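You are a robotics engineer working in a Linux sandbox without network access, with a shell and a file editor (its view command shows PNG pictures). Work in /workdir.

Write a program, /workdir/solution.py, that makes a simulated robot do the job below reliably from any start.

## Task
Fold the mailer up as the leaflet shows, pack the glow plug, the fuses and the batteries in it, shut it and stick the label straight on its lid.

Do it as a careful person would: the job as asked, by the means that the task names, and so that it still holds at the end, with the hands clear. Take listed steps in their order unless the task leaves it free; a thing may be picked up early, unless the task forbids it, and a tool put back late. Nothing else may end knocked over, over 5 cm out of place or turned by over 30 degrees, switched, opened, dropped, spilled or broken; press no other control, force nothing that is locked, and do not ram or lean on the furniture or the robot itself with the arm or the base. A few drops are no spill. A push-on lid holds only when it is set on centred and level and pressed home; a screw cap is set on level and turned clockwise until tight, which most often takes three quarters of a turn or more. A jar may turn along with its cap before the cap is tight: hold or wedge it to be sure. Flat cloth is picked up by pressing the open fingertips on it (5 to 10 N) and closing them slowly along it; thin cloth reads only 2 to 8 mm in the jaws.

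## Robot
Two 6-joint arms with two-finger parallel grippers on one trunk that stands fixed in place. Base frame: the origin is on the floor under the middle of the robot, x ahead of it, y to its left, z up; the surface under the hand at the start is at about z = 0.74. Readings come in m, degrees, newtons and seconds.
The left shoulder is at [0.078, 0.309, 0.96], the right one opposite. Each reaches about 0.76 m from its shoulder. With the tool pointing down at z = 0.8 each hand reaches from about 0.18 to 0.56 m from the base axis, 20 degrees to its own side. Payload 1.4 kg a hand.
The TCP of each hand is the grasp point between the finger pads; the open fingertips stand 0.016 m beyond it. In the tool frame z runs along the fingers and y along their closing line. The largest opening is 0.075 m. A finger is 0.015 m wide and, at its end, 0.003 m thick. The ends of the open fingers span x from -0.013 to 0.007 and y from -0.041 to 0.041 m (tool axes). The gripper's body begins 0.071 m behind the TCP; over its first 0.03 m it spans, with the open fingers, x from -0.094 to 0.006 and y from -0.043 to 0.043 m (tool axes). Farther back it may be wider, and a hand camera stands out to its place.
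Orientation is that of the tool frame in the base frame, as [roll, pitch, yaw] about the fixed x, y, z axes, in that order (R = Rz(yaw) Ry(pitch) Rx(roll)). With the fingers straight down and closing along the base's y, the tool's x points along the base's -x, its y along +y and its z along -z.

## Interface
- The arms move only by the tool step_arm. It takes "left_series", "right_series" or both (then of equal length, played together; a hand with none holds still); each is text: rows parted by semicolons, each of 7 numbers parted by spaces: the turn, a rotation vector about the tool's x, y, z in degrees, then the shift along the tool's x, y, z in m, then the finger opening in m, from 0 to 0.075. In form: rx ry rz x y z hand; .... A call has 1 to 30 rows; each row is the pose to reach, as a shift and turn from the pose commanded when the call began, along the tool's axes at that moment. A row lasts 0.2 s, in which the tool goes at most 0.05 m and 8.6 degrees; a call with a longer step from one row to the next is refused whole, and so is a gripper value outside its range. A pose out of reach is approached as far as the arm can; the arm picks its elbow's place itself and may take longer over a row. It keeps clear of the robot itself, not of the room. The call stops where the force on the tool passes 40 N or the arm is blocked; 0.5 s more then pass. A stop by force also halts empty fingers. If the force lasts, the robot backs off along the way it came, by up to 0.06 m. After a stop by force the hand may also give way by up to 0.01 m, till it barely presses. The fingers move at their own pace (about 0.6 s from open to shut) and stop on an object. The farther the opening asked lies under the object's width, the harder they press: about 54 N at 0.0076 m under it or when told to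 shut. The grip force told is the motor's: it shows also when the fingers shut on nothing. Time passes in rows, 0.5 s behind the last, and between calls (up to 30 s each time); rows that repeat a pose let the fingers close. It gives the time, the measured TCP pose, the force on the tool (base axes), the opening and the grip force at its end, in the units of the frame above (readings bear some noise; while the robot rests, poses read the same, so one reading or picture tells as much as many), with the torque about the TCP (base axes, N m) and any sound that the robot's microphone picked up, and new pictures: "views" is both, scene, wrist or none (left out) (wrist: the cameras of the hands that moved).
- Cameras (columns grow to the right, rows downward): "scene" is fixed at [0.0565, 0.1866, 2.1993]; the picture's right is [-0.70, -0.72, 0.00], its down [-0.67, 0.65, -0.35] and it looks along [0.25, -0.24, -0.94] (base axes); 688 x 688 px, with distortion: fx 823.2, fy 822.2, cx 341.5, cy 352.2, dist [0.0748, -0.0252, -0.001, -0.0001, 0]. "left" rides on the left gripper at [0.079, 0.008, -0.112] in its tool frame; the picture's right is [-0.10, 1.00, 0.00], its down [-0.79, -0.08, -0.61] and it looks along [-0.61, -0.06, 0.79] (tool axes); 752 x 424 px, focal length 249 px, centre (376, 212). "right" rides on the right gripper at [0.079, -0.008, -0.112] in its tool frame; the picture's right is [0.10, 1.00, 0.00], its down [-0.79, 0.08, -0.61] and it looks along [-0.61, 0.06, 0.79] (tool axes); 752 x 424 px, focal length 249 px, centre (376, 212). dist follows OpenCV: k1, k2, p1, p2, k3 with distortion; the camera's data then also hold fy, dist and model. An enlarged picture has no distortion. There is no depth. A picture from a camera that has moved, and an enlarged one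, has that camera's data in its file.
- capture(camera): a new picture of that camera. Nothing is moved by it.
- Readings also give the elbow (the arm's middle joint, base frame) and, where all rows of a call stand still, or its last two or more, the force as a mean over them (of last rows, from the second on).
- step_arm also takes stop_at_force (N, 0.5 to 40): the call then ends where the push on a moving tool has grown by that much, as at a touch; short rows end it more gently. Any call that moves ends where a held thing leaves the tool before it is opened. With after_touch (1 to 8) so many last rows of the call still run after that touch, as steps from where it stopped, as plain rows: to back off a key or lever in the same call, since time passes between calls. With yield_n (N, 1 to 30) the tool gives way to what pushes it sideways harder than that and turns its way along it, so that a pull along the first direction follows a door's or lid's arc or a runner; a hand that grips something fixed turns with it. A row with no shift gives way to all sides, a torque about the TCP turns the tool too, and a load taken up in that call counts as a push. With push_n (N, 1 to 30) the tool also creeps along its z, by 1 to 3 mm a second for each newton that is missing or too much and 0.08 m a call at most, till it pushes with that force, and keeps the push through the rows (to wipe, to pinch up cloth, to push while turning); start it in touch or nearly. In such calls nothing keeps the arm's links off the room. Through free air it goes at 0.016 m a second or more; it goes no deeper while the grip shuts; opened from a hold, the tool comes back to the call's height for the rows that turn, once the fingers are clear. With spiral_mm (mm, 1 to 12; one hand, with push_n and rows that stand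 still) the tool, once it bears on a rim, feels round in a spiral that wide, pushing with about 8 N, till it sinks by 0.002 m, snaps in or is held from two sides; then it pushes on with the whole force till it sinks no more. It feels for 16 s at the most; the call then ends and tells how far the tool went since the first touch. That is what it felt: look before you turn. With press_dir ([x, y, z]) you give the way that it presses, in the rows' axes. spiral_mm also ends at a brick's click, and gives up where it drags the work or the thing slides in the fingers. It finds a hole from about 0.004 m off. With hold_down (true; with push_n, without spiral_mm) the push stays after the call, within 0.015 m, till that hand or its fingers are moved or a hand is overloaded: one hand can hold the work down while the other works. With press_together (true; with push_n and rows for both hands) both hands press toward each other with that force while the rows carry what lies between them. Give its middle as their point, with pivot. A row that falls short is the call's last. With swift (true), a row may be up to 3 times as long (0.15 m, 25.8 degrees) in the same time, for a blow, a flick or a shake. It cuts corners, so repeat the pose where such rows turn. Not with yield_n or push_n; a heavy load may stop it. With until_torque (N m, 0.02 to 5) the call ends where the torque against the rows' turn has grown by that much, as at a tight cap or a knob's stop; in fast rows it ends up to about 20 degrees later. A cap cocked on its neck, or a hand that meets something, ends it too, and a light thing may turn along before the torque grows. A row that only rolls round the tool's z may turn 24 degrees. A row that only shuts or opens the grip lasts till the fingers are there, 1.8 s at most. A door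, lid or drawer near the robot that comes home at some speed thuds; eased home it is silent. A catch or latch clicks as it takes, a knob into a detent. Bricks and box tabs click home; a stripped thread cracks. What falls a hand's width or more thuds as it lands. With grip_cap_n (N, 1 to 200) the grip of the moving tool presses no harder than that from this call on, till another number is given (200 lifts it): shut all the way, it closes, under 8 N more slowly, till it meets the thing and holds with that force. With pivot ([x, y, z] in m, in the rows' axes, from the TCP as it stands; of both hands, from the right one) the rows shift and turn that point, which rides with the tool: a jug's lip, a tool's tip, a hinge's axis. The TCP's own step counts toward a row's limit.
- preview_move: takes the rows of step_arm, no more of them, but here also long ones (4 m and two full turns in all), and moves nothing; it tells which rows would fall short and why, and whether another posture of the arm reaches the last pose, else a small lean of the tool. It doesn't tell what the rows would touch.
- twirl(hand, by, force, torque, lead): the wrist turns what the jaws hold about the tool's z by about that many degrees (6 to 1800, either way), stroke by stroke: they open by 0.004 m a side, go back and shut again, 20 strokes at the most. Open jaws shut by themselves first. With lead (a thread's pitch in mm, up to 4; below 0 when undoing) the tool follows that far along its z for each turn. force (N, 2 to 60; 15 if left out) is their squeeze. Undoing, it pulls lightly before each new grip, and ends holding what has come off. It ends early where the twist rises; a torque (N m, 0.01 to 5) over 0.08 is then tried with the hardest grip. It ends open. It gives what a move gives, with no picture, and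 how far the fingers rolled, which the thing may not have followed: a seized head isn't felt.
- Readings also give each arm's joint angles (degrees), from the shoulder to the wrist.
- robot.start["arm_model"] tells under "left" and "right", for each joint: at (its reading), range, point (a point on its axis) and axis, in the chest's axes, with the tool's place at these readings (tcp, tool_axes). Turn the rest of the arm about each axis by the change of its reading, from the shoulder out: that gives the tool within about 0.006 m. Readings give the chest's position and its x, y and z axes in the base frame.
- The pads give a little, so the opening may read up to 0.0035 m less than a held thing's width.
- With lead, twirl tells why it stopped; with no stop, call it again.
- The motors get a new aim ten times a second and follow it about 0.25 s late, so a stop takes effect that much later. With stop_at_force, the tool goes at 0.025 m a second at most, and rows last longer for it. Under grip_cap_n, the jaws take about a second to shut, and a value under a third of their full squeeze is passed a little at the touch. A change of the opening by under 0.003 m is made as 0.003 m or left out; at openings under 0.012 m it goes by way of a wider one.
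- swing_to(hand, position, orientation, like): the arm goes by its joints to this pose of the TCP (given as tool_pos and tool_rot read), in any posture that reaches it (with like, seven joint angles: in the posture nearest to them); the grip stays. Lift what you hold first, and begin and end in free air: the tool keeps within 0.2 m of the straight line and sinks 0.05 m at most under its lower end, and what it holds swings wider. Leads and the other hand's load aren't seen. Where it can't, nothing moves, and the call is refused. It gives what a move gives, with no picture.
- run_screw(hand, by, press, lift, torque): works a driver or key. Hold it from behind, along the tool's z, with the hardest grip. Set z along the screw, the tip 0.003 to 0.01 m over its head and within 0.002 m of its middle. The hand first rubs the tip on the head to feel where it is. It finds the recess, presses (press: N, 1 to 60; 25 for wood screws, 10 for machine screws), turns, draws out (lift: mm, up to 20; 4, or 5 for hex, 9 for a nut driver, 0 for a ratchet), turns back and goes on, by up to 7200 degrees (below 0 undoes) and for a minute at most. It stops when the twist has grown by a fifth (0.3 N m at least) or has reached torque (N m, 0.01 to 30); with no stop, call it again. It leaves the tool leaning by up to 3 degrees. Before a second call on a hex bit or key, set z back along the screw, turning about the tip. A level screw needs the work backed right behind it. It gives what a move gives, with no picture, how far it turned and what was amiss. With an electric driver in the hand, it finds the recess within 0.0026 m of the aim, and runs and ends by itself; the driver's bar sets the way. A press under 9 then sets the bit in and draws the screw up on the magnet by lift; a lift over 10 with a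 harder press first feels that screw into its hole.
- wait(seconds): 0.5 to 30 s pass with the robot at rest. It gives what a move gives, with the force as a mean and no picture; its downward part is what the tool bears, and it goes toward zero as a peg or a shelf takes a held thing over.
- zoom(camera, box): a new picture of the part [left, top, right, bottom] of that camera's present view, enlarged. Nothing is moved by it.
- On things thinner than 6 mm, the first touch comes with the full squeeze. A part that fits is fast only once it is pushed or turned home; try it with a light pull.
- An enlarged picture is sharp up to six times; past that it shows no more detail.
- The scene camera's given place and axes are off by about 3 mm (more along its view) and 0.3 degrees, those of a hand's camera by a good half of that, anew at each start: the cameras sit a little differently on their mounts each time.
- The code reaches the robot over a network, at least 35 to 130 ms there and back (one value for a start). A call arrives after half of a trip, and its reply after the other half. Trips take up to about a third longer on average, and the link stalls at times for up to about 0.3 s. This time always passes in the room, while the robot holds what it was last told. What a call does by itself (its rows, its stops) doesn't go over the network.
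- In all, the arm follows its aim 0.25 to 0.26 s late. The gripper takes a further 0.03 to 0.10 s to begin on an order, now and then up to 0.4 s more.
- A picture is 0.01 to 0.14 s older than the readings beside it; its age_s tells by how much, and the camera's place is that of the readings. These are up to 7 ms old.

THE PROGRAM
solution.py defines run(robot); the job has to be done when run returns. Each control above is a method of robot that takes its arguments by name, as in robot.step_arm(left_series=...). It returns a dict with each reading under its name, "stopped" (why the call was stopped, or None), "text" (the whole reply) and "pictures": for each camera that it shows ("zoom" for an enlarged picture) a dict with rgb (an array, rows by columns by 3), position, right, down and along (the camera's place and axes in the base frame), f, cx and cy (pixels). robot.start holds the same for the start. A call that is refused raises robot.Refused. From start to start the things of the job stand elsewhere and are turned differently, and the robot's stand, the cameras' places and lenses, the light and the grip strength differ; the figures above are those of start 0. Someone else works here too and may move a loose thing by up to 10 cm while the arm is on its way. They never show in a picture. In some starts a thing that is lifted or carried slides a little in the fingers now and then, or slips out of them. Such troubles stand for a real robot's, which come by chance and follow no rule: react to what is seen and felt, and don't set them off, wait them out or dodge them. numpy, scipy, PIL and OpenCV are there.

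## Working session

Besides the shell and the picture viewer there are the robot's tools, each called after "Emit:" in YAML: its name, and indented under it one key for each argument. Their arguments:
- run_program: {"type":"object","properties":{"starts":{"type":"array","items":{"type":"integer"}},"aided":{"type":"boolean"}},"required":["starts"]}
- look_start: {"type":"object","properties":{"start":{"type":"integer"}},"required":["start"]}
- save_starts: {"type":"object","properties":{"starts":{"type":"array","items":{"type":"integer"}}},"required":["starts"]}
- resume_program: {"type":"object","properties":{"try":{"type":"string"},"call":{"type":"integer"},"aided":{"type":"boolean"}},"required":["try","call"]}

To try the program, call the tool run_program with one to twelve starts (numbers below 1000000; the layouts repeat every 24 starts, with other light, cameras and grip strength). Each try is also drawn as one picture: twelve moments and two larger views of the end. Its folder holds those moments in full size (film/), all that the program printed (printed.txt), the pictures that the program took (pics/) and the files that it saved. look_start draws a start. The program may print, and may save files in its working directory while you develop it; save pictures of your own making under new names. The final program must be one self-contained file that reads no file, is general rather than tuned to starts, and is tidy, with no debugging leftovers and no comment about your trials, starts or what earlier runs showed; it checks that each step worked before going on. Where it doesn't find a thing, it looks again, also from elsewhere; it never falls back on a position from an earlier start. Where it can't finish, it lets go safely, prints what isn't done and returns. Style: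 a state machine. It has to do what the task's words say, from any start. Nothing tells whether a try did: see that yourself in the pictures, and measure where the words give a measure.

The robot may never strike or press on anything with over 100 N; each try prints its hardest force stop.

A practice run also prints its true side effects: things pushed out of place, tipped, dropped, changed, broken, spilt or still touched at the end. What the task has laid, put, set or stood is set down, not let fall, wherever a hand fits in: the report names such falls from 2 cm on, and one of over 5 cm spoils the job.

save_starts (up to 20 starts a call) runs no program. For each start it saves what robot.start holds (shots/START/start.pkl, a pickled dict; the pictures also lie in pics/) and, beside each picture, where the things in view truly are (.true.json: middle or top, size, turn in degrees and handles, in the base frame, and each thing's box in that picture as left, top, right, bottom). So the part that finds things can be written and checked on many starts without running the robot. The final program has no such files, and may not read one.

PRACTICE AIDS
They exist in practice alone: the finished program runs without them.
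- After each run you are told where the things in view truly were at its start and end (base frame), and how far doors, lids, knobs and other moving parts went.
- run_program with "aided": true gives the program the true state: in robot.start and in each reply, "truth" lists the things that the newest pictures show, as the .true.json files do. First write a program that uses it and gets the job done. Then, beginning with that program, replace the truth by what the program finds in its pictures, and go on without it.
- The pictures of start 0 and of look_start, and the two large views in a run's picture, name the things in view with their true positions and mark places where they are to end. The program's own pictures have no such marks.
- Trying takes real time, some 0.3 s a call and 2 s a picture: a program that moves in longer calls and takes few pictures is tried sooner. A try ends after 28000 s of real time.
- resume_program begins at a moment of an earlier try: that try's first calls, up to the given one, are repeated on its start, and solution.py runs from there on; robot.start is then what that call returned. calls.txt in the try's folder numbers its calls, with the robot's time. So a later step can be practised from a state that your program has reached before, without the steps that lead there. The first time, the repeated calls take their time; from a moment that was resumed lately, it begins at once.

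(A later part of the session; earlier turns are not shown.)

```bash
cd /workdir; cat src/20_model.py src/38_moves.py
```

```text
# ---------------------------------------------------------------- the mailer's shape

HALF = 1.4      # half the thickness of the card


def quarter(x, y, r, first):
    return [(x + r * cos(a), y + r * sin(a)) for a in first + np.linspace(0, 90, 5)]


def cut_pattern():
    """For each panel: its parent, a point on its crease, the way away from the crease, and its outline."""
    flap = [(-77.7, 224.3), (77.7, 224.3)] + quarter(55.7, 255, 22, 0) + quarter(-55.7, 255, 22, 90)
    ear = [(90, 60), (138.5, 60), (142.5, 64), (142.5, 97), (118, 111), (90, 113)]
    wing = [(82, 117), (95, 120.3), (105, 127.3), (115, 139), (131.5, 163.5), (131.5, 201), (82, 218)]
    inner = [(158, -54), (214.7, -51), (214.7, 51), (158, 54)]
    panels = {'base': (None, (0, 0), (0, 1), rectangle(-93.2, 93.2, -56.6, 56.6)),
              'front': ('base', (0, -56.6), (0, -1), rectangle(-90, 90, -114.8, -56.6)),
              'back': ('base', (0, 56.6), (0, 1), rectangle(-90, 90, 56.6, 114.8)),
              'lid': ('back', (0, 114.8), (0, 1), rectangle(-82, 82, 114.8, 224.3)),
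              'flap': ('lid', (0, 224.3), (0, 1), flap)}
    for s, side in ((1, 'right '), (-1, 'left ')):
        def mirrored(outline, t=1):
            return (np.array(outline) * (s, t))[::s * t]
        panels[side + 'front ear'] = ('front', (s * 90, 0), (s, 0), mirrored(ear, -1))
        panels[side + 'back ear'] = ('back', (s * 90, 0), (s, 0), mirrored(ear))
        panels[side + 'outer'] = ('base', (s * 93.2, 0), (s, 0), mirrored(rectangle(93.2, 151.2, -58.2, 58.2)))
        panels[side + 'top'] = (side + 'outer', (s * 151.2, 0), (s, 0), mirrored(rectangle(151.2, 158, -55, 55)))
        panels[side + 'inner'] = (side + 'top', (s * 158, 0), (s, 0), mirrored(inner))
        panels[side + 'wing'] = ('lid', (s * 82, 0), (s, 0), mirrored(wing))
    return ({n: p[0] for n, p in panels.items()}, {n: np.r_[p[1], 0.0] for n, p in panels.items()},
            {n: np.r_[p[2], 0.0] for n, p in panels.items()}, {n: np.array(p[3], float) for n, p in panels.items()})


PARENT, CREASE, AWAY, OUTLINE = cut_pattern()
PANELS = list(PARENT)
SLOTS = [rectangle(x - 2.2, x + 2.2, y - 12, y + 12) for x in (-86.2, 86.2) for y in (-30, 30)]


def panel_frames(angles):
    """Where each panel's flat coordinates lie in the mailer's frame at these crease angles."""
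    frames = {'base': pose(UP * HALF)}
    for name in PANELS[1:]:
        away = AWAY[name]
        R = turn(np.array([away[1], -away[0], 0]) * angles[name])
        frames[name] = frames[PARENT[name]] @ pose(CREASE[name] - R @ CREASE[name], R)
    return frames


def edge_samples(spacing=4):
    """Points along all cut edges and creases: panel number, place, tangent, outward normal, is a crease."""
    samples = []
    loops = [(name, OUTLINE[name], 1) for name in PANELS] + [('base', slot, -1) for slot in SLOTS]
    for name, outline, sign in loops:
        joined = [other for other in PANELS if PARENT[other] == name or PARENT[name] == other]
        for a, b in zip(outline, np.roll(outline, -1, 0)):
            along = unit(b - a)
            out = sign * np.array([along[1], -along[0]])
            n = max(1, int(np.linalg.norm(b - a) / spacing))
            for p in a + np.outer((np.arange(n) + 0.5) / n, b - a):
                notch = name == 'front' and abs(p[0]) < 12 and p[1] < -114
                tab = name.endswith('inner') and abs(p[0]) > 214 and 18 < abs(p[1]) < 42
                beyond = [other for other in joined if outside(OUTLINE[other], p + out / 2) < 0]
                if not notch and beyond in ([], [PARENT[name]]):
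                    samples.append([PANELS.index(name), *(p + out * 3 * tab), 0, *along, 0, *out, 0, len(beyond)])
    samples = np.array(samples)
    return samples[:, 0].astype(int), samples[:, 1:4], samples[:, 4:7], samples[:, 7:10], samples[:, 10] > 0


EDGE_PANEL, EDGE_POINT, EDGE_TANGENT, EDGE_OUT, EDGE_IS_CREASE = edge_samples()


def card_met(frames, eye, X, skip=None):
    """For rays from the eye through points X: how far along (1 at X) each first meets card, and which panel."""
    depth, which = np.full(len(X), np.inf), np.full(len(X), -1)
    for i, name in enumerate(PANELS):
        back = inv(frames[name])
        origin = apply(back, eye)
        rays = apply(back, X) - origin
        t = (np.sign(origin[2]) * HALF - origin[2]) / np.where(abs(rays[:, 2]) < 1e-9, 1e-9, rays[:, 2])
        spot = origin + t[:, None] * rays
        met = (t > 0) & (t < depth) & (outside(OUTLINE[name], spot) < 0)
        if name == 'base':
            met &= outside(SLOTS[-1], abs(spot)) > 0
        if skip is not None:
            met &= skip != i
        depth[met], which[met] = t[met], i
    return depth, which



def card_distance(angles, X):
    """How near points in the mailer's frame come to the card."""
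    nearest = np.inf
    for name, F in panel_frames(angles).items():
        Y = apply(inv(F), X)
        Y = Y[abs(Y[:, 2]) < 40]
        nearest = min(nearest, np.hypot(np.maximum(outside(OUTLINE[name], Y), 0), Y[:, 2]).min(initial=40))
    return nearest


# ---------------------------------------------------------------- where fingers meet the card

CARD = 2 * HALF
WALL = 61       # the height of a double wall
LID = 60.5      # the height of the shut lid
ELASTIC = 16    # a crease bent by less than this springs back all the way
WALLS = ('front', 'back')
SIDES = {1: 'right', -1: 'left'}
KEPT = 0.55     # the share of a deep bend that stays
MIDDLE = pose([0, 40, 0])       # the flat mailer turns in the least room about this point
LIFTED = 6      # from this angle on, fingers get under a panel's edge
UPRIGHT = 64    # a wall, an ear or a wing that stays at this angle is folded


def on_edge(panel, angles, x, R, overlap):
    """Shut fingers that bear on a panel's free edge from outside and reach past it by the overlap."""
    F, away = panel_frames(angles)[panel], AWAY[panel]
    edge = away * (OUTLINE[panel] @ away[:2]).max() + abs(np.cross(away, UP)) * x
    along, normal = F[:3, :3] @ away, F[:3, 2]
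    inward = -R[:, 1] * np.sign(R[:, 1] @ away)
    face = unit(np.cross(np.cross(away, UP), inward))
    face = unit(face * -np.sign(face @ R[:, 2]) + 0.17 * inward)
    tip = apply(F, edge - UP * HALF) - overlap * (face if face @ normal > 0 else along)
    return pose(tip - 3 * inward, R)


def on_face(panel, angles, spot, R):
    """Shut fingers that bear on a panel's outer face, with their tips behind a spot on it."""
    F = panel_frames(angles)[panel]
    points = SHUT_FINGERS @ R.T @ F[:3, :3] + [*spot, 0]
    depth = points[outside(OUTLINE[panel], points) < 0, 2].max() + HALF
    return pose(apply(F, [*spot, -depth]), R)


class Bend:
    """The way of a hand that bends a crease.

    place(angles) gives the hand's pose. panel is the one that it pushes: across, and inward to its crease.
    give tells how far other creases yield meanwhile.
    """

    def __init__(self, angles, crease, panel, place, push, inward=0.0, give=None):
        self.rest, self.crease, self.panel, self.place = dict(angles), crease, panel, place
        self.push, self.inward, self.give = push, inward, give or {}
        self.start = angles[crease]
        self.shift, self.outward, self.easing = np.zeros(3), 0.0, (45, 75)

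    def load(self, angle):
        return np.clip((angle - self.start) / ELASTIC, 0, 1)

    def angles(self, angle):
        given = {name: self.rest[name] + give * self.load(angle) for name, give in self.give.items()}
        return {**self.rest, **given, self.crease: angle}

    def pose(self, angle):
        return shifted(self.place(self.angles(angle)), self.shift)

    def opening(self, angle):
        return 0

    def directions(self, angle):
        """Along the pushed panel, away from its crease, and across it."""
        F = panel_frames(self.angles(angle))[self.panel]
        return F[:3, :3] @ AWAY[self.panel], F[:3, 2]

    def aside(self, angle):
        """The level direction in which the fingers come off the card."""
        along, across = self.directions(angle)
        upright_crease = self.panel.endswith(('ear', 'wing'))
        return heading(bearing(-across)) if upright_crease else AWAY[self.panel]

    def force(self, angle):
        along, across = self.directions(angle)
        return across * self.push * self.load(angle) + along * (self.outward - np.interp(angle, self.easing, [self.inward, 0]))

    def left_at(self, angle):
        """The angle that the crease keeps after it was bent to this one."""
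        return max(self.start, KEPT * angle - np.interp(angle, [20, 130], [8, 0]))

    def outcome(self, angle):
        """The angles that all creases concerned keep."""
        given = {name: self.rest[name] + max(0, give - ELASTIC) for name, give in self.give.items()}
        return {**given, self.crease: self.left_at(angle)}


def room_under(panel, angles, R):
    """How far fingers can reach past a panel's edge before they meet the table."""
    return max(0, on_edge(panel, angles, 0, R, 0)[2, 3] - standing(R, 0, 0)[2, 3])


def edge_bend(angles, crease, panel, x, R, overlap, push, inward, give=None):
    """A bend by a free edge, with as much of the overlap as there is room for."""
    overlap = min(overlap, room_under(panel, angles, R) / -R[2, 2])
    return Bend(angles, crease, panel, lambda bent: on_edge(panel, bent, x, R, overlap), push, inward, give)


def leaning(forward, outward, sign):
    """With the lid away from the robot: a hand that leans back from the lid, and out to the side of that sign."""
    return attitude(-90, (-90, forward), (90 - 90 * sign, outward))


def ear_bend(angles, ear):
    sign = AWAY[ear][0]

    def place(bent):
        angle = bent[ear]
        if 'front' in ear:
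            R = leaning(np.interp(angle, [0, 150], [5, 25]), np.interp(angle, [0, 150], [20, 10]), sign)
            return on_face(ear, bent, (sign * 128, -84), R)
        R = leaning(np.interp(angle, [15, 85, 150], [0, 38, 45]), np.interp(angle, [70, 150], [45, 12]), sign)
        return on_face(ear, bent, (sign * 125, 80), R)

    return Bend(angles, ear, ear, place, 1.8)


def wing_bend(angles, wing):
    sign = AWAY[wing][0]

    def place(bent):
        angle = bent[wing]
        bent['lid'] += 3 * cos(angle) * min(1, (angle - angles[wing]) / ELASTIC)
        return on_face(wing, bent, (sign * 116, 174), leaning(np.interp(angle, [15, 85, 155], [0, 35, 48]), 50, sign))

    return Bend(angles, wing, wing, place, 1.0)


def on_base(sign):
    return standing(leaning(32, 12, sign), sign * 35, -2, CARD)


def on_wall(sign):
    return standing(leaning(28, 35, sign), sign * 89, -12, WALL)


def on_front(angles, camera, x, lean):
    """Fingers astride the front wall."""
    R = attitude(camera, (camera, lean), (-90, 90 - min(angles['front'], 90)))
    return pose(apply(panel_frames(angles)['front'], [x * cos(camera), -88, 0]), R)


def on_corner(angles, sign, lean, opening, panel):
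    """Fingers astride the flap's crease, with the front one on the flap or the back one on the lid."""
    R = attitude(90 - 90 * sign, (90 - 90 * sign, 18), (-90, lean))
    way = 1 if panel == 'flap' else -1
    spot = apply(panel_frames(angles)[panel], (sign * 15, 224.3 + 30 * way, -HALF))
    return pose(spot + R[:, 1] * np.sign(R[1, 1]) * way * opening / 2 - R[:, 2] * 2, R)


def on_flap(angles, sign):
    """Fingers that take the flap by its faces."""
    R = attitude(90 - 90 * sign, (90 - 90 * sign, 20), (-90, angles['back'] + angles['lid'] + angles['flap'] - 90))
    return pose(apply(panel_frames(angles)['flap'], (sign * 25, 236, 0)), R)


def between(stages, step=12):
    """Rows of numbers that lead from each stage to the next, without the first."""
    stages = np.array(stages, float)
    return [a + t * (b - a) for a, b in zip(stages, stages[1:])
            for t in np.linspace(0, 1, int(abs(b - a).max() / step) + 2)[1:]]


def on_ears(angles, sign, reach=35):
    """Open fingers whose slanting edges lie across the ears at one side, this far out: their pose and opening."""
    frames, side = panel_frames(angles), SIDES[sign]
    x, y = sign * (90 + reach), np.interp(reach, [28, 52.5], [111, 97])
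    front, back = apply(frames[side + ' front ear'], (x, -y, 0)), apply(frames[side + ' back ear'], (x, y, 0))
    R = attitude(90 + 90 * sign, (90 - 90 * sign, 50))
    return pose((front + back) / 2 + R @ [14, 0, 8], R), back[1] - front[1] - 9


def double_wall(sign):
    """The angles of a side that is rolled in."""
    return {SIDES[sign] + part: angle for part, angle in ((' outer', 90), (' top', 88), (' inner', 92), (' front ear', 90), (' back ear', 90))}


class Roll(Bend):
    """Raises a side wall and rolls its inner wall down: first with shut fingers, then between the two.

    Its angle is the outer wall's up to 90, and goes on with the turn of the inner wall.
    """

    def __init__(self, angles, side):
        super().__init__(angles, side + ' outer', side + ' inner', None, 1.7, 1.0)
        self.top, self.sign = side + ' top', AWAY[self.panel][0]
        turned = angles[self.top] + angles[self.panel]
        self.begun = 105 + turned if turned > 65 else 0      # the angle to which an earlier roll has left it
        self.room = min(12, (room_under(self.panel, angles, leaning(28, 37, self.sign)) - 4) / cos(40))

    def angles(self, angle):
        turned = max(self.rest[self.top] + self.rest[self.panel] + 15 * self.load(angle), angle - 90)
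        top = min(turned * 0.65, 85)
        return {**self.rest, self.crease: min(angle, 90), self.top: top, self.panel: turned - top}

    def grasp(self, angle):
        """The hand's pose and opening."""
        if angle < self.begun:
            T, opening = self.grasp(self.begun)
            frames = [panel_frames(self.angles(stage))[self.crease] for stage in (angle, self.begun)]
            return frames[0] @ inv(frames[1]) @ T, opening
        lean = np.interp(angle, [90, 180, 240], [30, 13, -7])
        R = leaning(31, lean, self.sign)
        outward = R[:, 1] * np.sign(R[0, 1]) * self.sign
        upper = on_edge(self.panel, self.angles(angle), 0, R, np.interp(angle, [45, 90], [self.room, 12]))
        upper = shifted(upper, -outward * np.interp(angle, [150, 225], [0, 3]))
        wall = 93.2 + HALF + np.interp(angle, [135, 190, 245], [30, 16, 4])
        opening = 72 if angle < 135 else np.clip((wall - self.sign * upper[0, 3]) / cos(lean), 14, 72)
        return shifted(upper, outward * opening / 2), opening

    def pose(self, angle):
        return self.grasp(angle)[0]

    def opening(self, angle):
        return self.grasp(angle)[1]

    def force(self, angle):
        wall = -AWAY[self.panel] * np.interp(angle, [200, 270], [0, 2])
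        return super().force(angle) * np.interp(angle, [120, 160, 225, 260], [1, 2, 2, 0]) + wall

    def outcome(self, angle):
        return double_wall(self.sign)


def has_handle(angles):
    """Whether the mailer can be taken by its front wall."""
    return angles['front'] > 45 > angles['lid']


def fingertips(places, leans):
    """Shut fingers at these places, in all attitudes with these leans."""
    return [standing(attitude(camera, (camera, lean)), *place) for place in places for lean in leans for camera in range(0, 360, 30)]


def sliding_grips(angles):
    """The poses in which a hand can slide the mailer in its present shape."""
    if has_handle(angles):
        return [on_front(angles, camera, 18, 15) for camera in (0, 180)]
    if angles['lid'] > 45:
        return fingertips([(0, 0, LID)], (15, 30))
    if angles['back'] > 30:
        return [standing(leaning(lean, 0, 1), 0, -2, CARD) for lean in (32, 42)]
    return fingertips([(x, y, CARD) for x, y in ((0, 35), (0, 85), (0, 165), (-140, 0), (140, 0))], (15, 30, 42))


def edge_grips(angles, way):
    """Fingertips on the table, at the edges of flat panels by which they push the mailer round to the left (way 1) or the right."""
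    side, other, frames = SIDES[way], SIDES[-way], panel_frames(angles)
    spots = {side + ' inner': (185, -59), other + ' inner': (-185, 59), side + ' wing': (137.5, 184), 'flap': (84, 242),
             other + ' front ear': (-148.5, -86)}
    return fingertips([(way * x, y, 0) for panel, (x, y) in spots.items() if apply(frames[panel], (way * x, y, 0))[2] < 5], (12, 27, 42))


def face_grips(angles):
    """Fingertips on flat panels far from the middle, by which they drag the mailer round."""
    spots, frames = {'flap': (0, 248)}, panel_frames(angles)
    for sign, side in SIDES.items():
        spots.update({side + ' inner': (sign * 186, 0), side + ' wing': (sign * 106, 178), side + ' front ear': (sign * 116, -84)})
    return fingertips([(*spot, CARD) for panel, spot in spots.items() if apply(frames[panel], (*spot, 0))[2] < 5], (12, 27, 42))


# ---------------------------------------------------------------- the order of the folds

class Move:
    """A bend up to a goal, by the right hand (sign 1) or the left one (-1), and where the other hand holds the mailer.

    keys are poses that the hands pass, each with its hand's sign.
    """

    def __init__(self, sign, bend, goal, held, holding='press'):
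        self.sign, self.bend, self.goal, self.held, self.holding = sign, bend, goal, held, holding
        self.name = 'bending the %s to %d degrees' % (bend.crease, goal)
        poses = [bend.pose(angle) for angle in np.linspace(bend.start, goal, 4)]
        beside = shifted(poses[0], bend.aside(bend.start) * (12 + bend.opening(bend.start) / 2))
        self.keys = [(sign, T) for T in poses + [beside, shifted(beside, UP * 80)]] + [(-sign, held), (-sign, raised(held, 85))]


def raised(T, height):
    return shifted(T, UP * max(0, height - T[2, 3]))


def wall_move(angles, side):
    """The next move that stands the back and the front wall up, with the lid to the left (side 1) or the right (-1)."""
    x, camera = -35 * side, 90 + 90 * side
    if any(angles[name] > 40 for name in PANELS if name.endswith('ear')):
        return None
    if angles['back'] < 30 and angles['flap'] < LIFTED:
        bend = edge_bend(angles, 'flap', 'flap', x, attitude(camera, (90, 1)), 0, 6, 14)
        return Move(-side, bend, 42, standing(attitude(camera, (-90, 28)), x, 165, CARD))
    lean, y = (35, 35) if angles['back'] < 30 else (10, 13)
    by_the_back = standing(attitude(camera, (90, lean)), x, y, CARD)
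    if angles['front'] < LIFTED:
        return Move(side, edge_bend(angles, 'front', 'front', x, attitude(camera, (-90, 1)), 0, 6.5, 14), 40, by_the_back)
    if angles['back'] < 60 and angles['front'] < 45:
        bend = edge_bend(angles, 'back', 'flap', 1.5 * x, attitude(camera, (90, 35)), 22, 1.3, 0.7, {'lid': 12, 'flap': 4})
        return Move(-side, bend, 131, standing(attitude(camera, (-90, 50)), 0, -35, CARD))
    if angles['front'] < 55:
        return Move(side, edge_bend(angles, 'front', 'front', x, attitude(camera, (-90, 45)), 16, 5, 2), 142, by_the_back)
    return None


def rolled(angles, sign):
    return sum(angles[SIDES[sign] + part] for part in (' outer', ' top', ' inner')) > 255


def ear_move(angles):
    """The next move that folds an ear in, with the lid away from the robot."""
    for sign, side in SIDES.items():
        for ear in (side + ' back ear', side + ' front ear'):
            if angles[ear] < UPRIGHT and angles[side + ' outer'] < 25:
                return Move(sign, ear_bend(angles, ear), 150, on_wall(-sign) if rolled(angles, -sign) else on_base(-sign))
    return None


def side_move(angles):
    """The next move that raises a side and rolls it into a double wall."""
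    for sign, side in SIDES.items():
        if rolled(angles, sign):
            continue
        outer, top, inner = (side + part for part in (' outer', ' top', ' inner'))
        room = room_under(inner, angles, leaning(0, 0, sign))
        held = on_wall(-sign) if rolled(angles, -sign) else on_base(-sign)
        if room < 4:
            bend = edge_bend(angles, outer, inner, 0, leaning(0, 1, sign), 0, 2.5, 13, {top: 30, inner: 16})
            bend.easing = (2, 25)
            return Move(sign, bend, 17, held)
        if room < 55 and angles[outer] < 45:
            bend = edge_bend(angles, outer, inner, 0, leaning(0, 25, sign), min(room - 2, 14), 1.7, 2, {top: 12, inner: 16})
            return Move(sign, bend, 70, held)
        if rolled(angles, -sign):
            return Move(sign, Roll(angles, side), 250, held)
        return Move(sign, Roll(angles, side), 250, on_ears(angles, -sign)[0], 'clamp')
    return None


def wing_move(angles):
    """The next move that folds a wing of the lid, while the other hand pinches the front wall."""
    for sign, side in SIDES.items():
        if angles[side + ' wing'] < UPRIGHT:
            return Move(sign, wing_bend(angles, side + ' wing'), 168, on_front(angles, 90 + 90 * sign, 40, 25), 'pinch')
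    return None


def rehearse(angles, next_move):
    """All moves that follow from these angles, and the angles in the end."""
    moves = []
    while move := next_move(angles):
        moves.append(move)
        angles = {**angles, **move.bend.outcome(move.goal)}
    return moves, angles
```

```bash
cd /workdir; cat src/40_skills.py
```

```text
# ---------------------------------------------------------------- skills

HOLD = 24       # the force with which a hand holds the mailer down


def shelf_distance(X):
    """How near points come to the shelf that the robot's arms stand on."""
    return np.max([X[:, 0] - 155, abs(X[:, 1]) - 425, X[:, 2] - 170], 0).min()


def apart(X, Y):
    return cKDTree(X).query(Y)[0].min()


class Worker:
    """The movements that the job is made of. Poses are given in the mailer's frame."""

    def __init__(self, robot):
        self.rig = Rig(robot)
        self.left, self.right = self.rig.arms['left'], self.rig.arms['right']
        self.hand = {1: self.right, -1: self.left}
        self.mailer = Tracker(self.rig)
        self.angles = self.mailer.angles
        self.cartons, self.label = goods(), Label()
        self.things = self.cartons + [self.label]
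        self.near, self.far = 330, 625      # from where to where ahead of the robot the table is known to be free

    def at(self, T):
        return self.mailer.M @ T

    def way(self, v):
        return self.mailer.M[:3, :3] @ v

    def where(self, arm):
        return inv(self.mailer.M) @ arm.true_pose()

    @staticmethod
    def up(arm, height):
        """The path on which a hand eases off and rises to a height."""
        path = Path(arm).by(NO_FORCE, rows=1 + int(np.linalg.norm(arm.force) > 8))
        rise = height - path.pose[2, 3]
        return path.by(UP * rise) if rise > 3 else path

    def room(self, X, but=None):
        """How near points come to the robot's own shelf or the things on the table."""
        things = [thing.distance(X).min() for thing in self.things if thing.T is not None and thing is not but]
        return min([shelf_distance(X)] + things)

    def clearance(self, arm, poses, shape=None, but=None):
        """How near a hand in these poses comes to the mailer or to anything else."""
        X = np.vstack([arm.body(T, shape) for T in poses])
        return min(self.room(X, but), card_distance(self.angles, apply(inv(self.mailer.M), X)))

    def other(self, arm):
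        return self.left if arm is self.right else self.right

    def route(self, arm, T, height=80, alone=True):
        """A path that rises to a height and goes on to a pose of the base frame, by a detour where it must."""
        other = self.other(arm).body(self.other(arm).true_pose())

        def room(poses):
            hands = [apart(arm.body(step), other) - 14 for step in poses if alone]
            return min([self.clearance(arm, poses)] + hands)

        start = self.up(arm, height).pose
        enough = min(22, room([start, T]) - 3)
        detours = [np.zeros(3), UP * 70, self.way([0, -110, 0]), np.array([-70, 0, 30]), np.array([-110, 0, 90]), np.array([0, 90 * arm.side, 20])]
        ways = [(shifted(start, a), shifted(T, b)) for a in detours for b in detours]
        paths = []
        for A, B in sorted(ways, key=lambda w: gap(start, w[0])[0] + gap(*w)[0] + gap(w[1], T)[0]):
            path = self.up(arm, height).grip(0)
            first = len(path.rows) - 1
            if all(max(gap(start, step)) <= 1 or arm.posture(step) is not None for step in (A, B, T)):
                for step in (A, B, T):
                    if max(gap(path.pose, step)) > 1.5:
                        path.swing(step)
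                paths.append((room([arm.forward(row[0]) for row in path.rows[first:]]), path))
                if paths[-1][0] >= enough:
                    break
        if not paths:
            raise Trouble('the %s hand cannot reach its place' % arm.name)
        return max(paths, key=lambda entry: entry[0])[1]

    def go(self, *goals, height=80, **options):
        """Takes hands to poses of the base frame. One waits for the other as long as it takes to keep them apart."""
        paths = [self.route(arm, T, height, len(goals) == 1) for arm, T in goals]
        if len(paths) == 2:
            tracks = [[path.arm.body(path.arm.forward(row[0])) for row in path.rows] for path in paths]

            def merit(delay):
                n = max(map(len, tracks)) + abs(delay)
                rows = [np.clip(np.arange(n) - max(0, way * delay), 0, len(track) - 1) for track, way in zip(tracks, (1, -1))]
                return min(45, *[apart(tracks[0][i], tracks[1][j]) for i, j in zip(*rows)]) - abs(delay) / 10

            delay = max((0, 4, -4, 9, -9, len(tracks[1]), -len(tracks[0])), key=merit)
            paths[delay < 0].rows[:0] = paths[delay < 0].rows[:1] * abs(delay)
        self.rig.play(*paths, **options)

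    def park(self, *arms):
        """Takes hands out to their own sides, from where their cameras overlook the mailer."""
        y = np.clip(self.mailer.M[1, 3], -100, 140)
        self.go(*[(arm, pose([300, y + 305 * arm.side, 190], attitude(130 * arm.side, (150 * arm.side, 12)))) for arm in arms])

    def look(self):
        """Checks the mailer's place and creases with the hands' cameras."""
        if not self.mailer.observe(*map(self.rig.picture, HANDS)):
            raise Trouble('the mailer is not to be seen')

    def approach(self, height, *goals, **options):
        """Takes hands to this height above their places and looks; again if the mailer has been moved."""
        for _ in range(3):
            before = self.mailer.M
            self.go(*[(arm, self.at(raised(T, height))) for arm, T in goals], height=max(height, 80), **options)
            self.look()
            if max(gap(before, self.mailer.M)) < 15:
                return
        raise Trouble('the mailer does not lie still')

    def hold(self, arm, T, force, against=NO_FORCE):
        """A hand comes down on the card and presses."""
        T = self.at(T)
        against = self.way(against)
        self.rig.play(Path(arm).grip(0).to(shifted(T, UP * 10), rows=3).to(T, -UP * 3).to(T, (against - UP * force) / 2))
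        if abs(arm.true_pose()[2, 3] - T[2, 3]) > 14:
            raise Trouble('the %s hand did not come down on the card' % arm.name)
        excess = np.clip(arm.felt[2] - force / 2, -4, 10)
        self.rig.play(Path(arm).to(T, against - UP * (force - excess), rows=2))
        REP('hold', arm)

    def pinch(self, arm, T, depth=45, force=30):
        """Takes a panel between the fingers."""
        self.rig.play(Path(arm).grip(30).to(self.at(shifted(T, -T[:3, 2] * depth)), rows=2).to(self.at(T), step=15))
        self.rig.settle(arm, self.at(T), 2.5)
        self.rig.play(Path(arm).grip(0).dwell(3), grip_cap_n=force)
        REP('pinched', arm)
        if arm.width < 1:
            raise Trouble('the fingers missed the card')

    def unpinch(self, arm):
        path = Path(arm).to(arm.true_pose(), rows=2).grip(30).dwell(3)
        self.rig.play(path.by(-path.pose[:3, 2] * 60), grip_cap_n=200)

    def clamp(self, arm, sign):
        """Draws the ears at one side together, which stands the front and the back wall upright."""
        bias = 0
        for _ in range(5):
            walls = np.array([self.angles[name] for name in WALLS])
            reach = next((r for r in range(35, 45) if on_ears(self.angles, sign, r)[1] < OPEN), 45)
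            path = Path(arm)
            for t in np.r_[0, 0, np.linspace(0, 1, 9)]:
                T, opening = on_ears({**self.angles, **dict(zip(WALLS, walls + t * (94 - walls)))}, sign, reach)
                above = not path.rows
                path.grip(opening).to(self.at(shifted(T, [0, bias, 10 * above])), -UP * min(14, 1.5 * len(path.rows)), rows=1 + 2 * above)
            self.rig.play(path.dwell())
            REP('clamped', arm)
            self.mailer.expect({name: 88 for name in WALLS}, UNSURE)
            self.look()
            front, back = (self.angles[name] for name in WALLS)
            if min(front, back) > 85:
                return
            bias += np.clip(0.25 * (front - back), -2.5, 2.5)
            self.rig.play(self.up(arm, 80))
            self.mailer.expect({name: min(self.angles[name], 76) for name in WALLS}, 6)
            self.look()
        raise Trouble('the front and the back wall do not come upright')

    def withdraw(self, height, *arms):
        self.rig.play(*[self.up(arm, height) for arm in arms])
        self.look()

    def touch(self, move):
        """One hand holds the mailer, and the other comes against the card where the bend begins."""
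        arm, holder, bend = self.hand[move.sign], self.hand[-move.sign], move.bend
        touch, aside = bend.pose(bend.start), bend.aside(bend.start)
        beside = shifted(touch, aside * 12)
        above = shifted(beside, -touch[:3, 2] * 55)
        if move.holding == 'pinch':
            self.go((arm, self.at(pose([move.sign * 170, 0, 170], leaning(0, 45, move.sign)))))
            self.approach(90, (holder, move.held))
            self.pinch(holder, move.held)
            self.rig.play(Path(holder).to(holder.true_pose(), -UP * 14, rows=2))
            self.approach(80, (arm, above))
        elif move.holding == 'clamp':
            self.approach(90, (holder, move.held), (arm, above))
            self.clamp(holder, -move.sign)
        else:
            self.approach(80, (holder, move.held), (arm, above))
            self.hold(holder, move.held, np.clip(10 * bend.push + bend.inward, 19, HOLD), aside * min(6, 2 + bend.inward))
        self.mailer.expect({name: self.angles[name] for name in bend.outcome(bend.start)}, 5)
        self.mailer.expect({bend.crease: bend.start}, UNSURE)
        height = touch[2, 3] - standing(touch[:3, :3], 0, 0)[2, 3]
        down = -UP * np.interp(height, [0, 3], [3.5 if bend.inward > 3 else 1, 0])
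        path = Path(arm).grip(bend.opening(bend.start)).to(self.at(above)).to(self.at(blend(above, beside, 0.75))).to(self.at(beside), down, rows=2)
        self.rig.play(path.to(self.at(touch), down - self.way(aside) * bend.inward, rows=3).dwell())
        error = self.where(arm)[:3, 3] - touch[:3, 3]
        LOG('touch', bend.crease, error, 'F', self.mailer.M[:3, :3].T @ arm.felt)
        if bend.inward > 3:
            bend.shift = np.clip(error, -6, 6)

    def follow(self, arm, bend, start, goal):
        path = Path(arm)
        for angle in np.linspace(start, goal, int((goal - start) / 11) + 2)[1:]:
            path.grip(bend.opening(angle)).to(self.at(bend.pose(angle)), self.way(bend.force(angle)), 10 if bend.inward > 3 else 30)
        return path

    def stroke(self, arm, bend, goal):
        """Bends a crease towards the goal, harder while the fingers lag behind, and tells the angle reached."""
        angles = np.arange(bend.start, goal + 30)
        places = np.array([bend.pose(angle)[:3, 3] for angle in angles])
        marks = [bend.start] + [mark for mark in (60, 100, 125) if bend.start + 20 < mark < goal - 12] + [goal] * 4
        for start, mark in zip(marks, marks[1:]):
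            self.rig.play(self.follow(arm, bend, start, mark))
            here = self.where(arm)[:3, 3]
            misses = np.linalg.norm(places - here, axis=1)
            reached = angles[misses.argmin()]
            REP('   stroke %.0f/%.0f off %.0f push %.1f out %.1f' % (reached, mark, misses.min(), bend.push, bend.outward), arm)
            if misses.min() > 32 or reached > goal - 2 - bend.inward / 2:
                break
            along, across = bend.directions(reached)
            bend.push += np.clip(0.2 * (bend.pose(mark)[:3, 3] - here) @ across, -1, 2)
            if reached > 50:
                bend.outward += np.clip(0.2 * (places[misses.argmin()] - here) @ along, -1, 1.5)
        return reached

    def release(self, arm, bend, angle):
        """The fingers go back with the card until it stays, and get clear of it."""
        path, rest = Path(arm), bend.left_at(angle)
        for step in np.linspace(angle, rest, int((angle - rest) / 15) + 2)[1:]:
            path.to(self.at(shifted(bend.pose(step), bend.aside(step) * 12 * (bend.inward > 3))))
        self.mailer.expect(bend.outcome(angle), 6)
        self.rig.play(path.by(self.way(bend.aside(rest)) * 12).by(-path.pose[:3, 2] * 55))

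    def fold(self, move):
        """Bends a crease past the angle at which it is to stay, lets it set, and looks at it."""
        arm, holder = self.hand[move.sign], self.hand[-move.sign]
        self.touch(move)
        reached = self.stroke(arm, move.bend, move.goal)
        if move.goal > 60:
            self.rig.wait(3)
            REP('   dwell', arm)
        self.release(arm, move.bend, reached)
        if move.holding == 'pinch':
            self.withdraw(90, arm)
            self.unpinch(holder)
        else:
            self.withdraw(90, arm, holder)

    def roll(self, move):
        """Raises a side, rolls it in and draws its tabs into their slots. Tells how many of them clicked."""
        arm, holder, roll = self.hand[move.sign], self.hand[-move.sign], move.bend
        self.touch(move)
        self.rig.play(self.follow(arm, roll, roll.start, move.goal))
        REP('rolled', arm)
        before, here = self.rig.clicks, arm.true_pose()[:3, 3]
        for pinch in (8, 6, 10, 5, 8):
            if self.squeeze(arm, roll.sign, here):
                self.draw_down(arm, pinch)
            if self.rig.clicks > before:
                break
            self.rig.play(Path(arm).to(arm.true_pose()).grip(arm.width + 6).dwell())
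        self.rig.play(Path(arm).to(arm.true_pose(), rows=2).grip(arm.width + 22).dwell(2))
        self.rig.play(self.up(arm, 80 if self.rig.clicks > before else 115), grip_cap_n=200)
        REP('up', arm)
        self.mailer.know(roll.outcome(move.goal), 3 if self.rig.clicks > before else UNSURE)
        self.withdraw(80, holder)
        return self.rig.clicks - before

    def squeeze(self, arm, sign, place):
        """Shuts a double wall, and tells whether it did. The hand rocks outward meanwhile, which lifts the tabs over the base."""
        inward, outward, upright = (pose(place, self.way(leaning(31, lean, sign))) for lean in (-7, 4, 0))
        self.rig.play(Path(arm).to(inward, step=10).grip(0).dwell(2).to(outward, rows=3).dwell().to(upright).dwell(), grip_cap_n=25)
        REP('squeezed', arm)
        return arm.width < 11

    def draw_down(self, arm, pinch):
        """Grips a shut double wall so lightly that the fingers slide down it, and take the inner wall along."""
        self.rig.play(Path(arm).to(arm.true_pose()).grip(arm.width + 4).dwell())
        self.rig.play(Path(arm).grip(0).dwell(4), grip_cap_n=pinch)
        REP('regripped %d' % pinch, arm)
        self.rig.play(Path(arm).by(-UP * 2, force=-UP * 21, rows=5).dwell())
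        REP('slid', arm)

    def seat(self, arm, sign, y):
        """Presses a double wall down by its top, which drives its tabs home."""
        T = standing(leaning(28, 0, sign), sign * 88.5, y, WALL + 1)
        self.approach(85, (arm, T))
        self.hold(arm, T, 18)
        self.rig.play(Path(arm).dwell(3))
        self.withdraw(85, arm)

    def crease_flap(self, arm, holder, sign):
        """Takes the flap between the fingers and turns it over as far as the wrist allows."""
        def grasp(lid, flap):
            return self.at(on_flap({**self.angles, 'lid': lid, 'flap': flap}, sign))

        def through(*stages):
            path = Path(arm)
            for lid, flap in between(stages):
                path.to(grasp(lid, flap))
            return path

        T = on_flap(self.angles, sign)
        self.approach(80, (arm, shifted(T, -T[:3, 2] * 55)), (holder, on_wall(-sign)))
        self.hold(holder, on_wall(-sign), 20)
        start = self.angles['lid'], self.angles['flap']
        self.pinch(arm, on_flap(self.angles, sign), 52)
        far = next(flap for flap in range(104, 60, -2) if arm.solve(grasp(-14, flap + 4), arm.aim)[1] < 1)
        self.rig.play(through(start, (-14, far)).dwell(2))
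        REP('turned %d' % far, arm)
        self.rig.wait(2)
        self.rig.play(through((-14, far), (0, KEPT * far)))
        self.unpinch(arm)
        self.mailer.expect({'flap': KEPT * far, 'lid': 0}, UNSURE)
        self.withdraw(90, holder)

    def astride(self, arm, sign, panel, *stages):
        """The path through stages of lid angle, flap angle, the hand's lean, its opening and its downward push."""
        path = Path(arm)
        for lid, flap, lean, opening, push in between(stages):
            T = on_corner({**self.angles, 'lid': lid, 'flap': flap}, sign, lean, opening, panel)
            path.grip(opening).to(self.at(T), -UP * push)
        return path

    def tuck(self, arm, sign):
        """Pinches the corner of lid and flap, and brings it down so that the flap goes in behind the front wall."""
        self.approach(0, (arm, shifted(on_corner(self.angles, sign, 10, 46, 'flap'), UP * 30)))
        lid, flap = self.angles['lid'], self.angles['flap']
        T = self.at(on_corner(self.angles, sign, 10, 46, 'flap'))
        self.rig.play(Path(arm).grip(46).to(shifted(T, UP * 15), rows=3))
        self.rig.settle(arm, shifted(T, UP * 15), 2)
        self.rig.play(Path(arm).to(T, -UP, rows=2))
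        REP('landed', arm)
        self.rig.play(self.astride(arm, sign, 'flap', (lid, flap, 10, 46, 1), (max(lid, 5), flap + 15, 10, 46, 5), (max(lid, 8), 95, 8, 46, 5),
                                   (max(lid, 14), 118, 3, 44, 5), (max(lid, 24), 120, 0, 36, 5), (max(lid, 30), 132, 5, 26, 3), (45, 132, 20, 26, 2.5),
                                   (72, 130, 45, 26, 2)), grip_cap_n=15)
        REP('over', arm)
        self.rig.play(self.astride(arm, sign, 'lid', (72, 130, 45, 26, 2), (76, 100, 18, 36, 3), (80, 95, 15, 56, 4), (91, 90, 15, 56, 14)).dwell(3), grip_cap_n=200)
        self.rig.play(self.up(arm, 140))
        self.mailer.expect({'lid': 88, 'flap': 90}, UNSURE)
        self.look()

    def best_grip(self, grips, course, suits=lambda arm, T: True):
        """The hand and the grip, in the mailer's frame, that follow the most poses of a course; and these poses."""
        def follows(arm, T):
            return (T[0, 3] > self.near and abs(wrap(bearing(T[:3, 0]) - bearing(arm.points[0] - T[:3, 3]))) < 120 and suits(arm, T)
                    and all(arm.posture(step) is not None for step in (T, raised(T, 90))) and self.room(arm.body(T)) > 12)

        best = None, None, 1
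        for G in grips:
            for arm in sorted(self.hand.values(), key=lambda arm: np.linalg.norm(self.at(G)[:3, 3] - arm.points[0])):
                if best[2] < len(course) and follows(arm, course[best[2]] @ G):
                    count = next((n for n, M in enumerate(course) if not follows(arm, M @ G)), len(course))
                    best = (arm, G, count) if count > best[2] else best
        if best[0] is None:
            raise Trouble('the mailer is out of reach')
        LOG('grip', best[0].name, best[1][:3, 3], round(bearing(best[1][:3, 0])), best[2], len(course))
        return best[0], best[1], course[:best[2]]

    def land(self, arm, T, force):
        """Sets shut fingers down, with care, in a pose of the base frame, and presses."""
        self.rig.play(Path(arm).grip(0).to(shifted(T, UP * 12), rows=3))
        self.rig.settle(arm, shifted(T, UP * 12), 2)
        self.rig.play(Path(arm).to(T, -UP * 2).to(T, -UP * force, rows=3).dwell())
        LOG('landed', (arm.true_pose() - T)[:3, 3], arm.felt)

    def haul(self, arm, track, down=0.0, ahead=0.0):
        """A hand follows a track, pressing down and ahead with these forces, and makes up for its lag in the end."""
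        path = Path(arm)
        for A, B in zip(track, track[1:]):
            step = B[:3, 3] - A[:3, 3]
            path.to(B, ahead * step / max(np.linalg.norm(step), 8) - UP * down, 16)
        self.rig.play(path.dwell())
        for _ in range(2):
            lag = (track[-1] - arm.true_pose())[:3, 3] * [1, 1, 0]
            REP('hauling lag %s' % lag, arm)
            if np.linalg.norm(lag) < 5:
                break
            self.rig.play(Path(arm).by(lag, force=arm.force, rows=2).dwell())

    def lift_off(self, *arms):
        """Hands that have slid something relax where they are, and rise."""
        self.rig.play(*[Path(arm).to(arm.true_pose(), rows=3).by(UP * 80) for arm in arms])

    def slide(self, course):
        """Slides the mailer along a course of poses as far as one grip reaches: by its front wall, or else with a fingertip."""
        pinching = has_handle(self.angles)
        arm, G, course = self.best_grip(sliding_grips(self.angles), course)
        self.park(self.other(arm))
        self.approach(90, (arm, G))
        if max(gap(course[0], self.mailer.M)) > 20:
            return
        if pinching:
            self.pinch(arm, G, force=20)
        else:
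            self.land(arm, self.at(G), 10)
        held = shifted(G, (self.where(arm) - G)[:3, 3] * [1, 1, 0])
        start = arm.true_pose()
        self.haul(arm, [M @ held for M in course], *() if pinching else (10, 5))
        self.mailer.follow(held[:3, 3], arm.true_pose()[:3, 3], pinching * turn_of((arm.true_pose() @ inv(start))[:3, :3])[2])
        LOG('hauled', self.mailer.x[24:27], true_place())
        if pinching:
            self.unpinch(arm)
        else:
            self.lift_off(arm)
        self.look()

    def swivel(self, course):
        """Turns the flat mailer along a course of poses: one hand pins its middle, and the other pushes an edge round."""
        pivot = self.at(MIDDLE)[:3, 3]
        way = np.sign(turn_of((course[1] @ inv(course[0]))[:3, :3])[2])
        pins = {}
        for arm in self.hand.values():
            home = bearing(arm.points[0] - pivot)
            poses = [standing(attitude(home, (home, lean)), *pivot[:2], CARD) for lean in (27, 36, 45)]
            pins[arm] = next((T for T in poses if arm.posture(raised(T, 90)) is not None), None)

        def suits(arm, T):
            holder = self.other(arm)
            return (pins[holder] is not None and arm.side * (T[1, 3] - pivot[1]) > 50
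                    and apart(arm.body(T), holder.body(pins[holder])) > 35)

        run_up = MIDDLE @ flat_pose(0, 0, -5 * way) @ inv(MIDDLE)
        face = variant() % 2 == 0
        run_up = np.eye(4) if face else run_up
        arm, G, course = self.best_grip(face_grips(self.angles) if face else edge_grips(self.angles, way), [course[0] @ run_up] + course, suits)
        holder, pin = self.other(arm), inv(self.mailer.M) @ pins[self.other(arm)]
        self.approach(90, (arm, run_up @ G), (holder, pin))
        if max(gap(course[1], self.mailer.M)) > 20:
            return
        self.hold(holder, pin, 5 if face else 6)
        self.land(arm, self.at(run_up @ G), 12 if face else 4)
        start = self.at(G)[:3, 3] - holder.true_pose()[:3, 3]
        self.haul(arm, [self.at(inv(course[1]) @ M @ G) for M in course], *(12, 7.5) if face else (4, 4.5))
        end = (arm.true_pose() - holder.true_pose())[:3, 3]
        self.mailer.follow(pin[:3, 3], holder.true_pose()[:3, 3], wrap(bearing(end) - bearing(start)))
        LOG('swivelled', self.mailer.x[24:27], true_place())
        self.lift_off(arm, holder)
        self.look()
```

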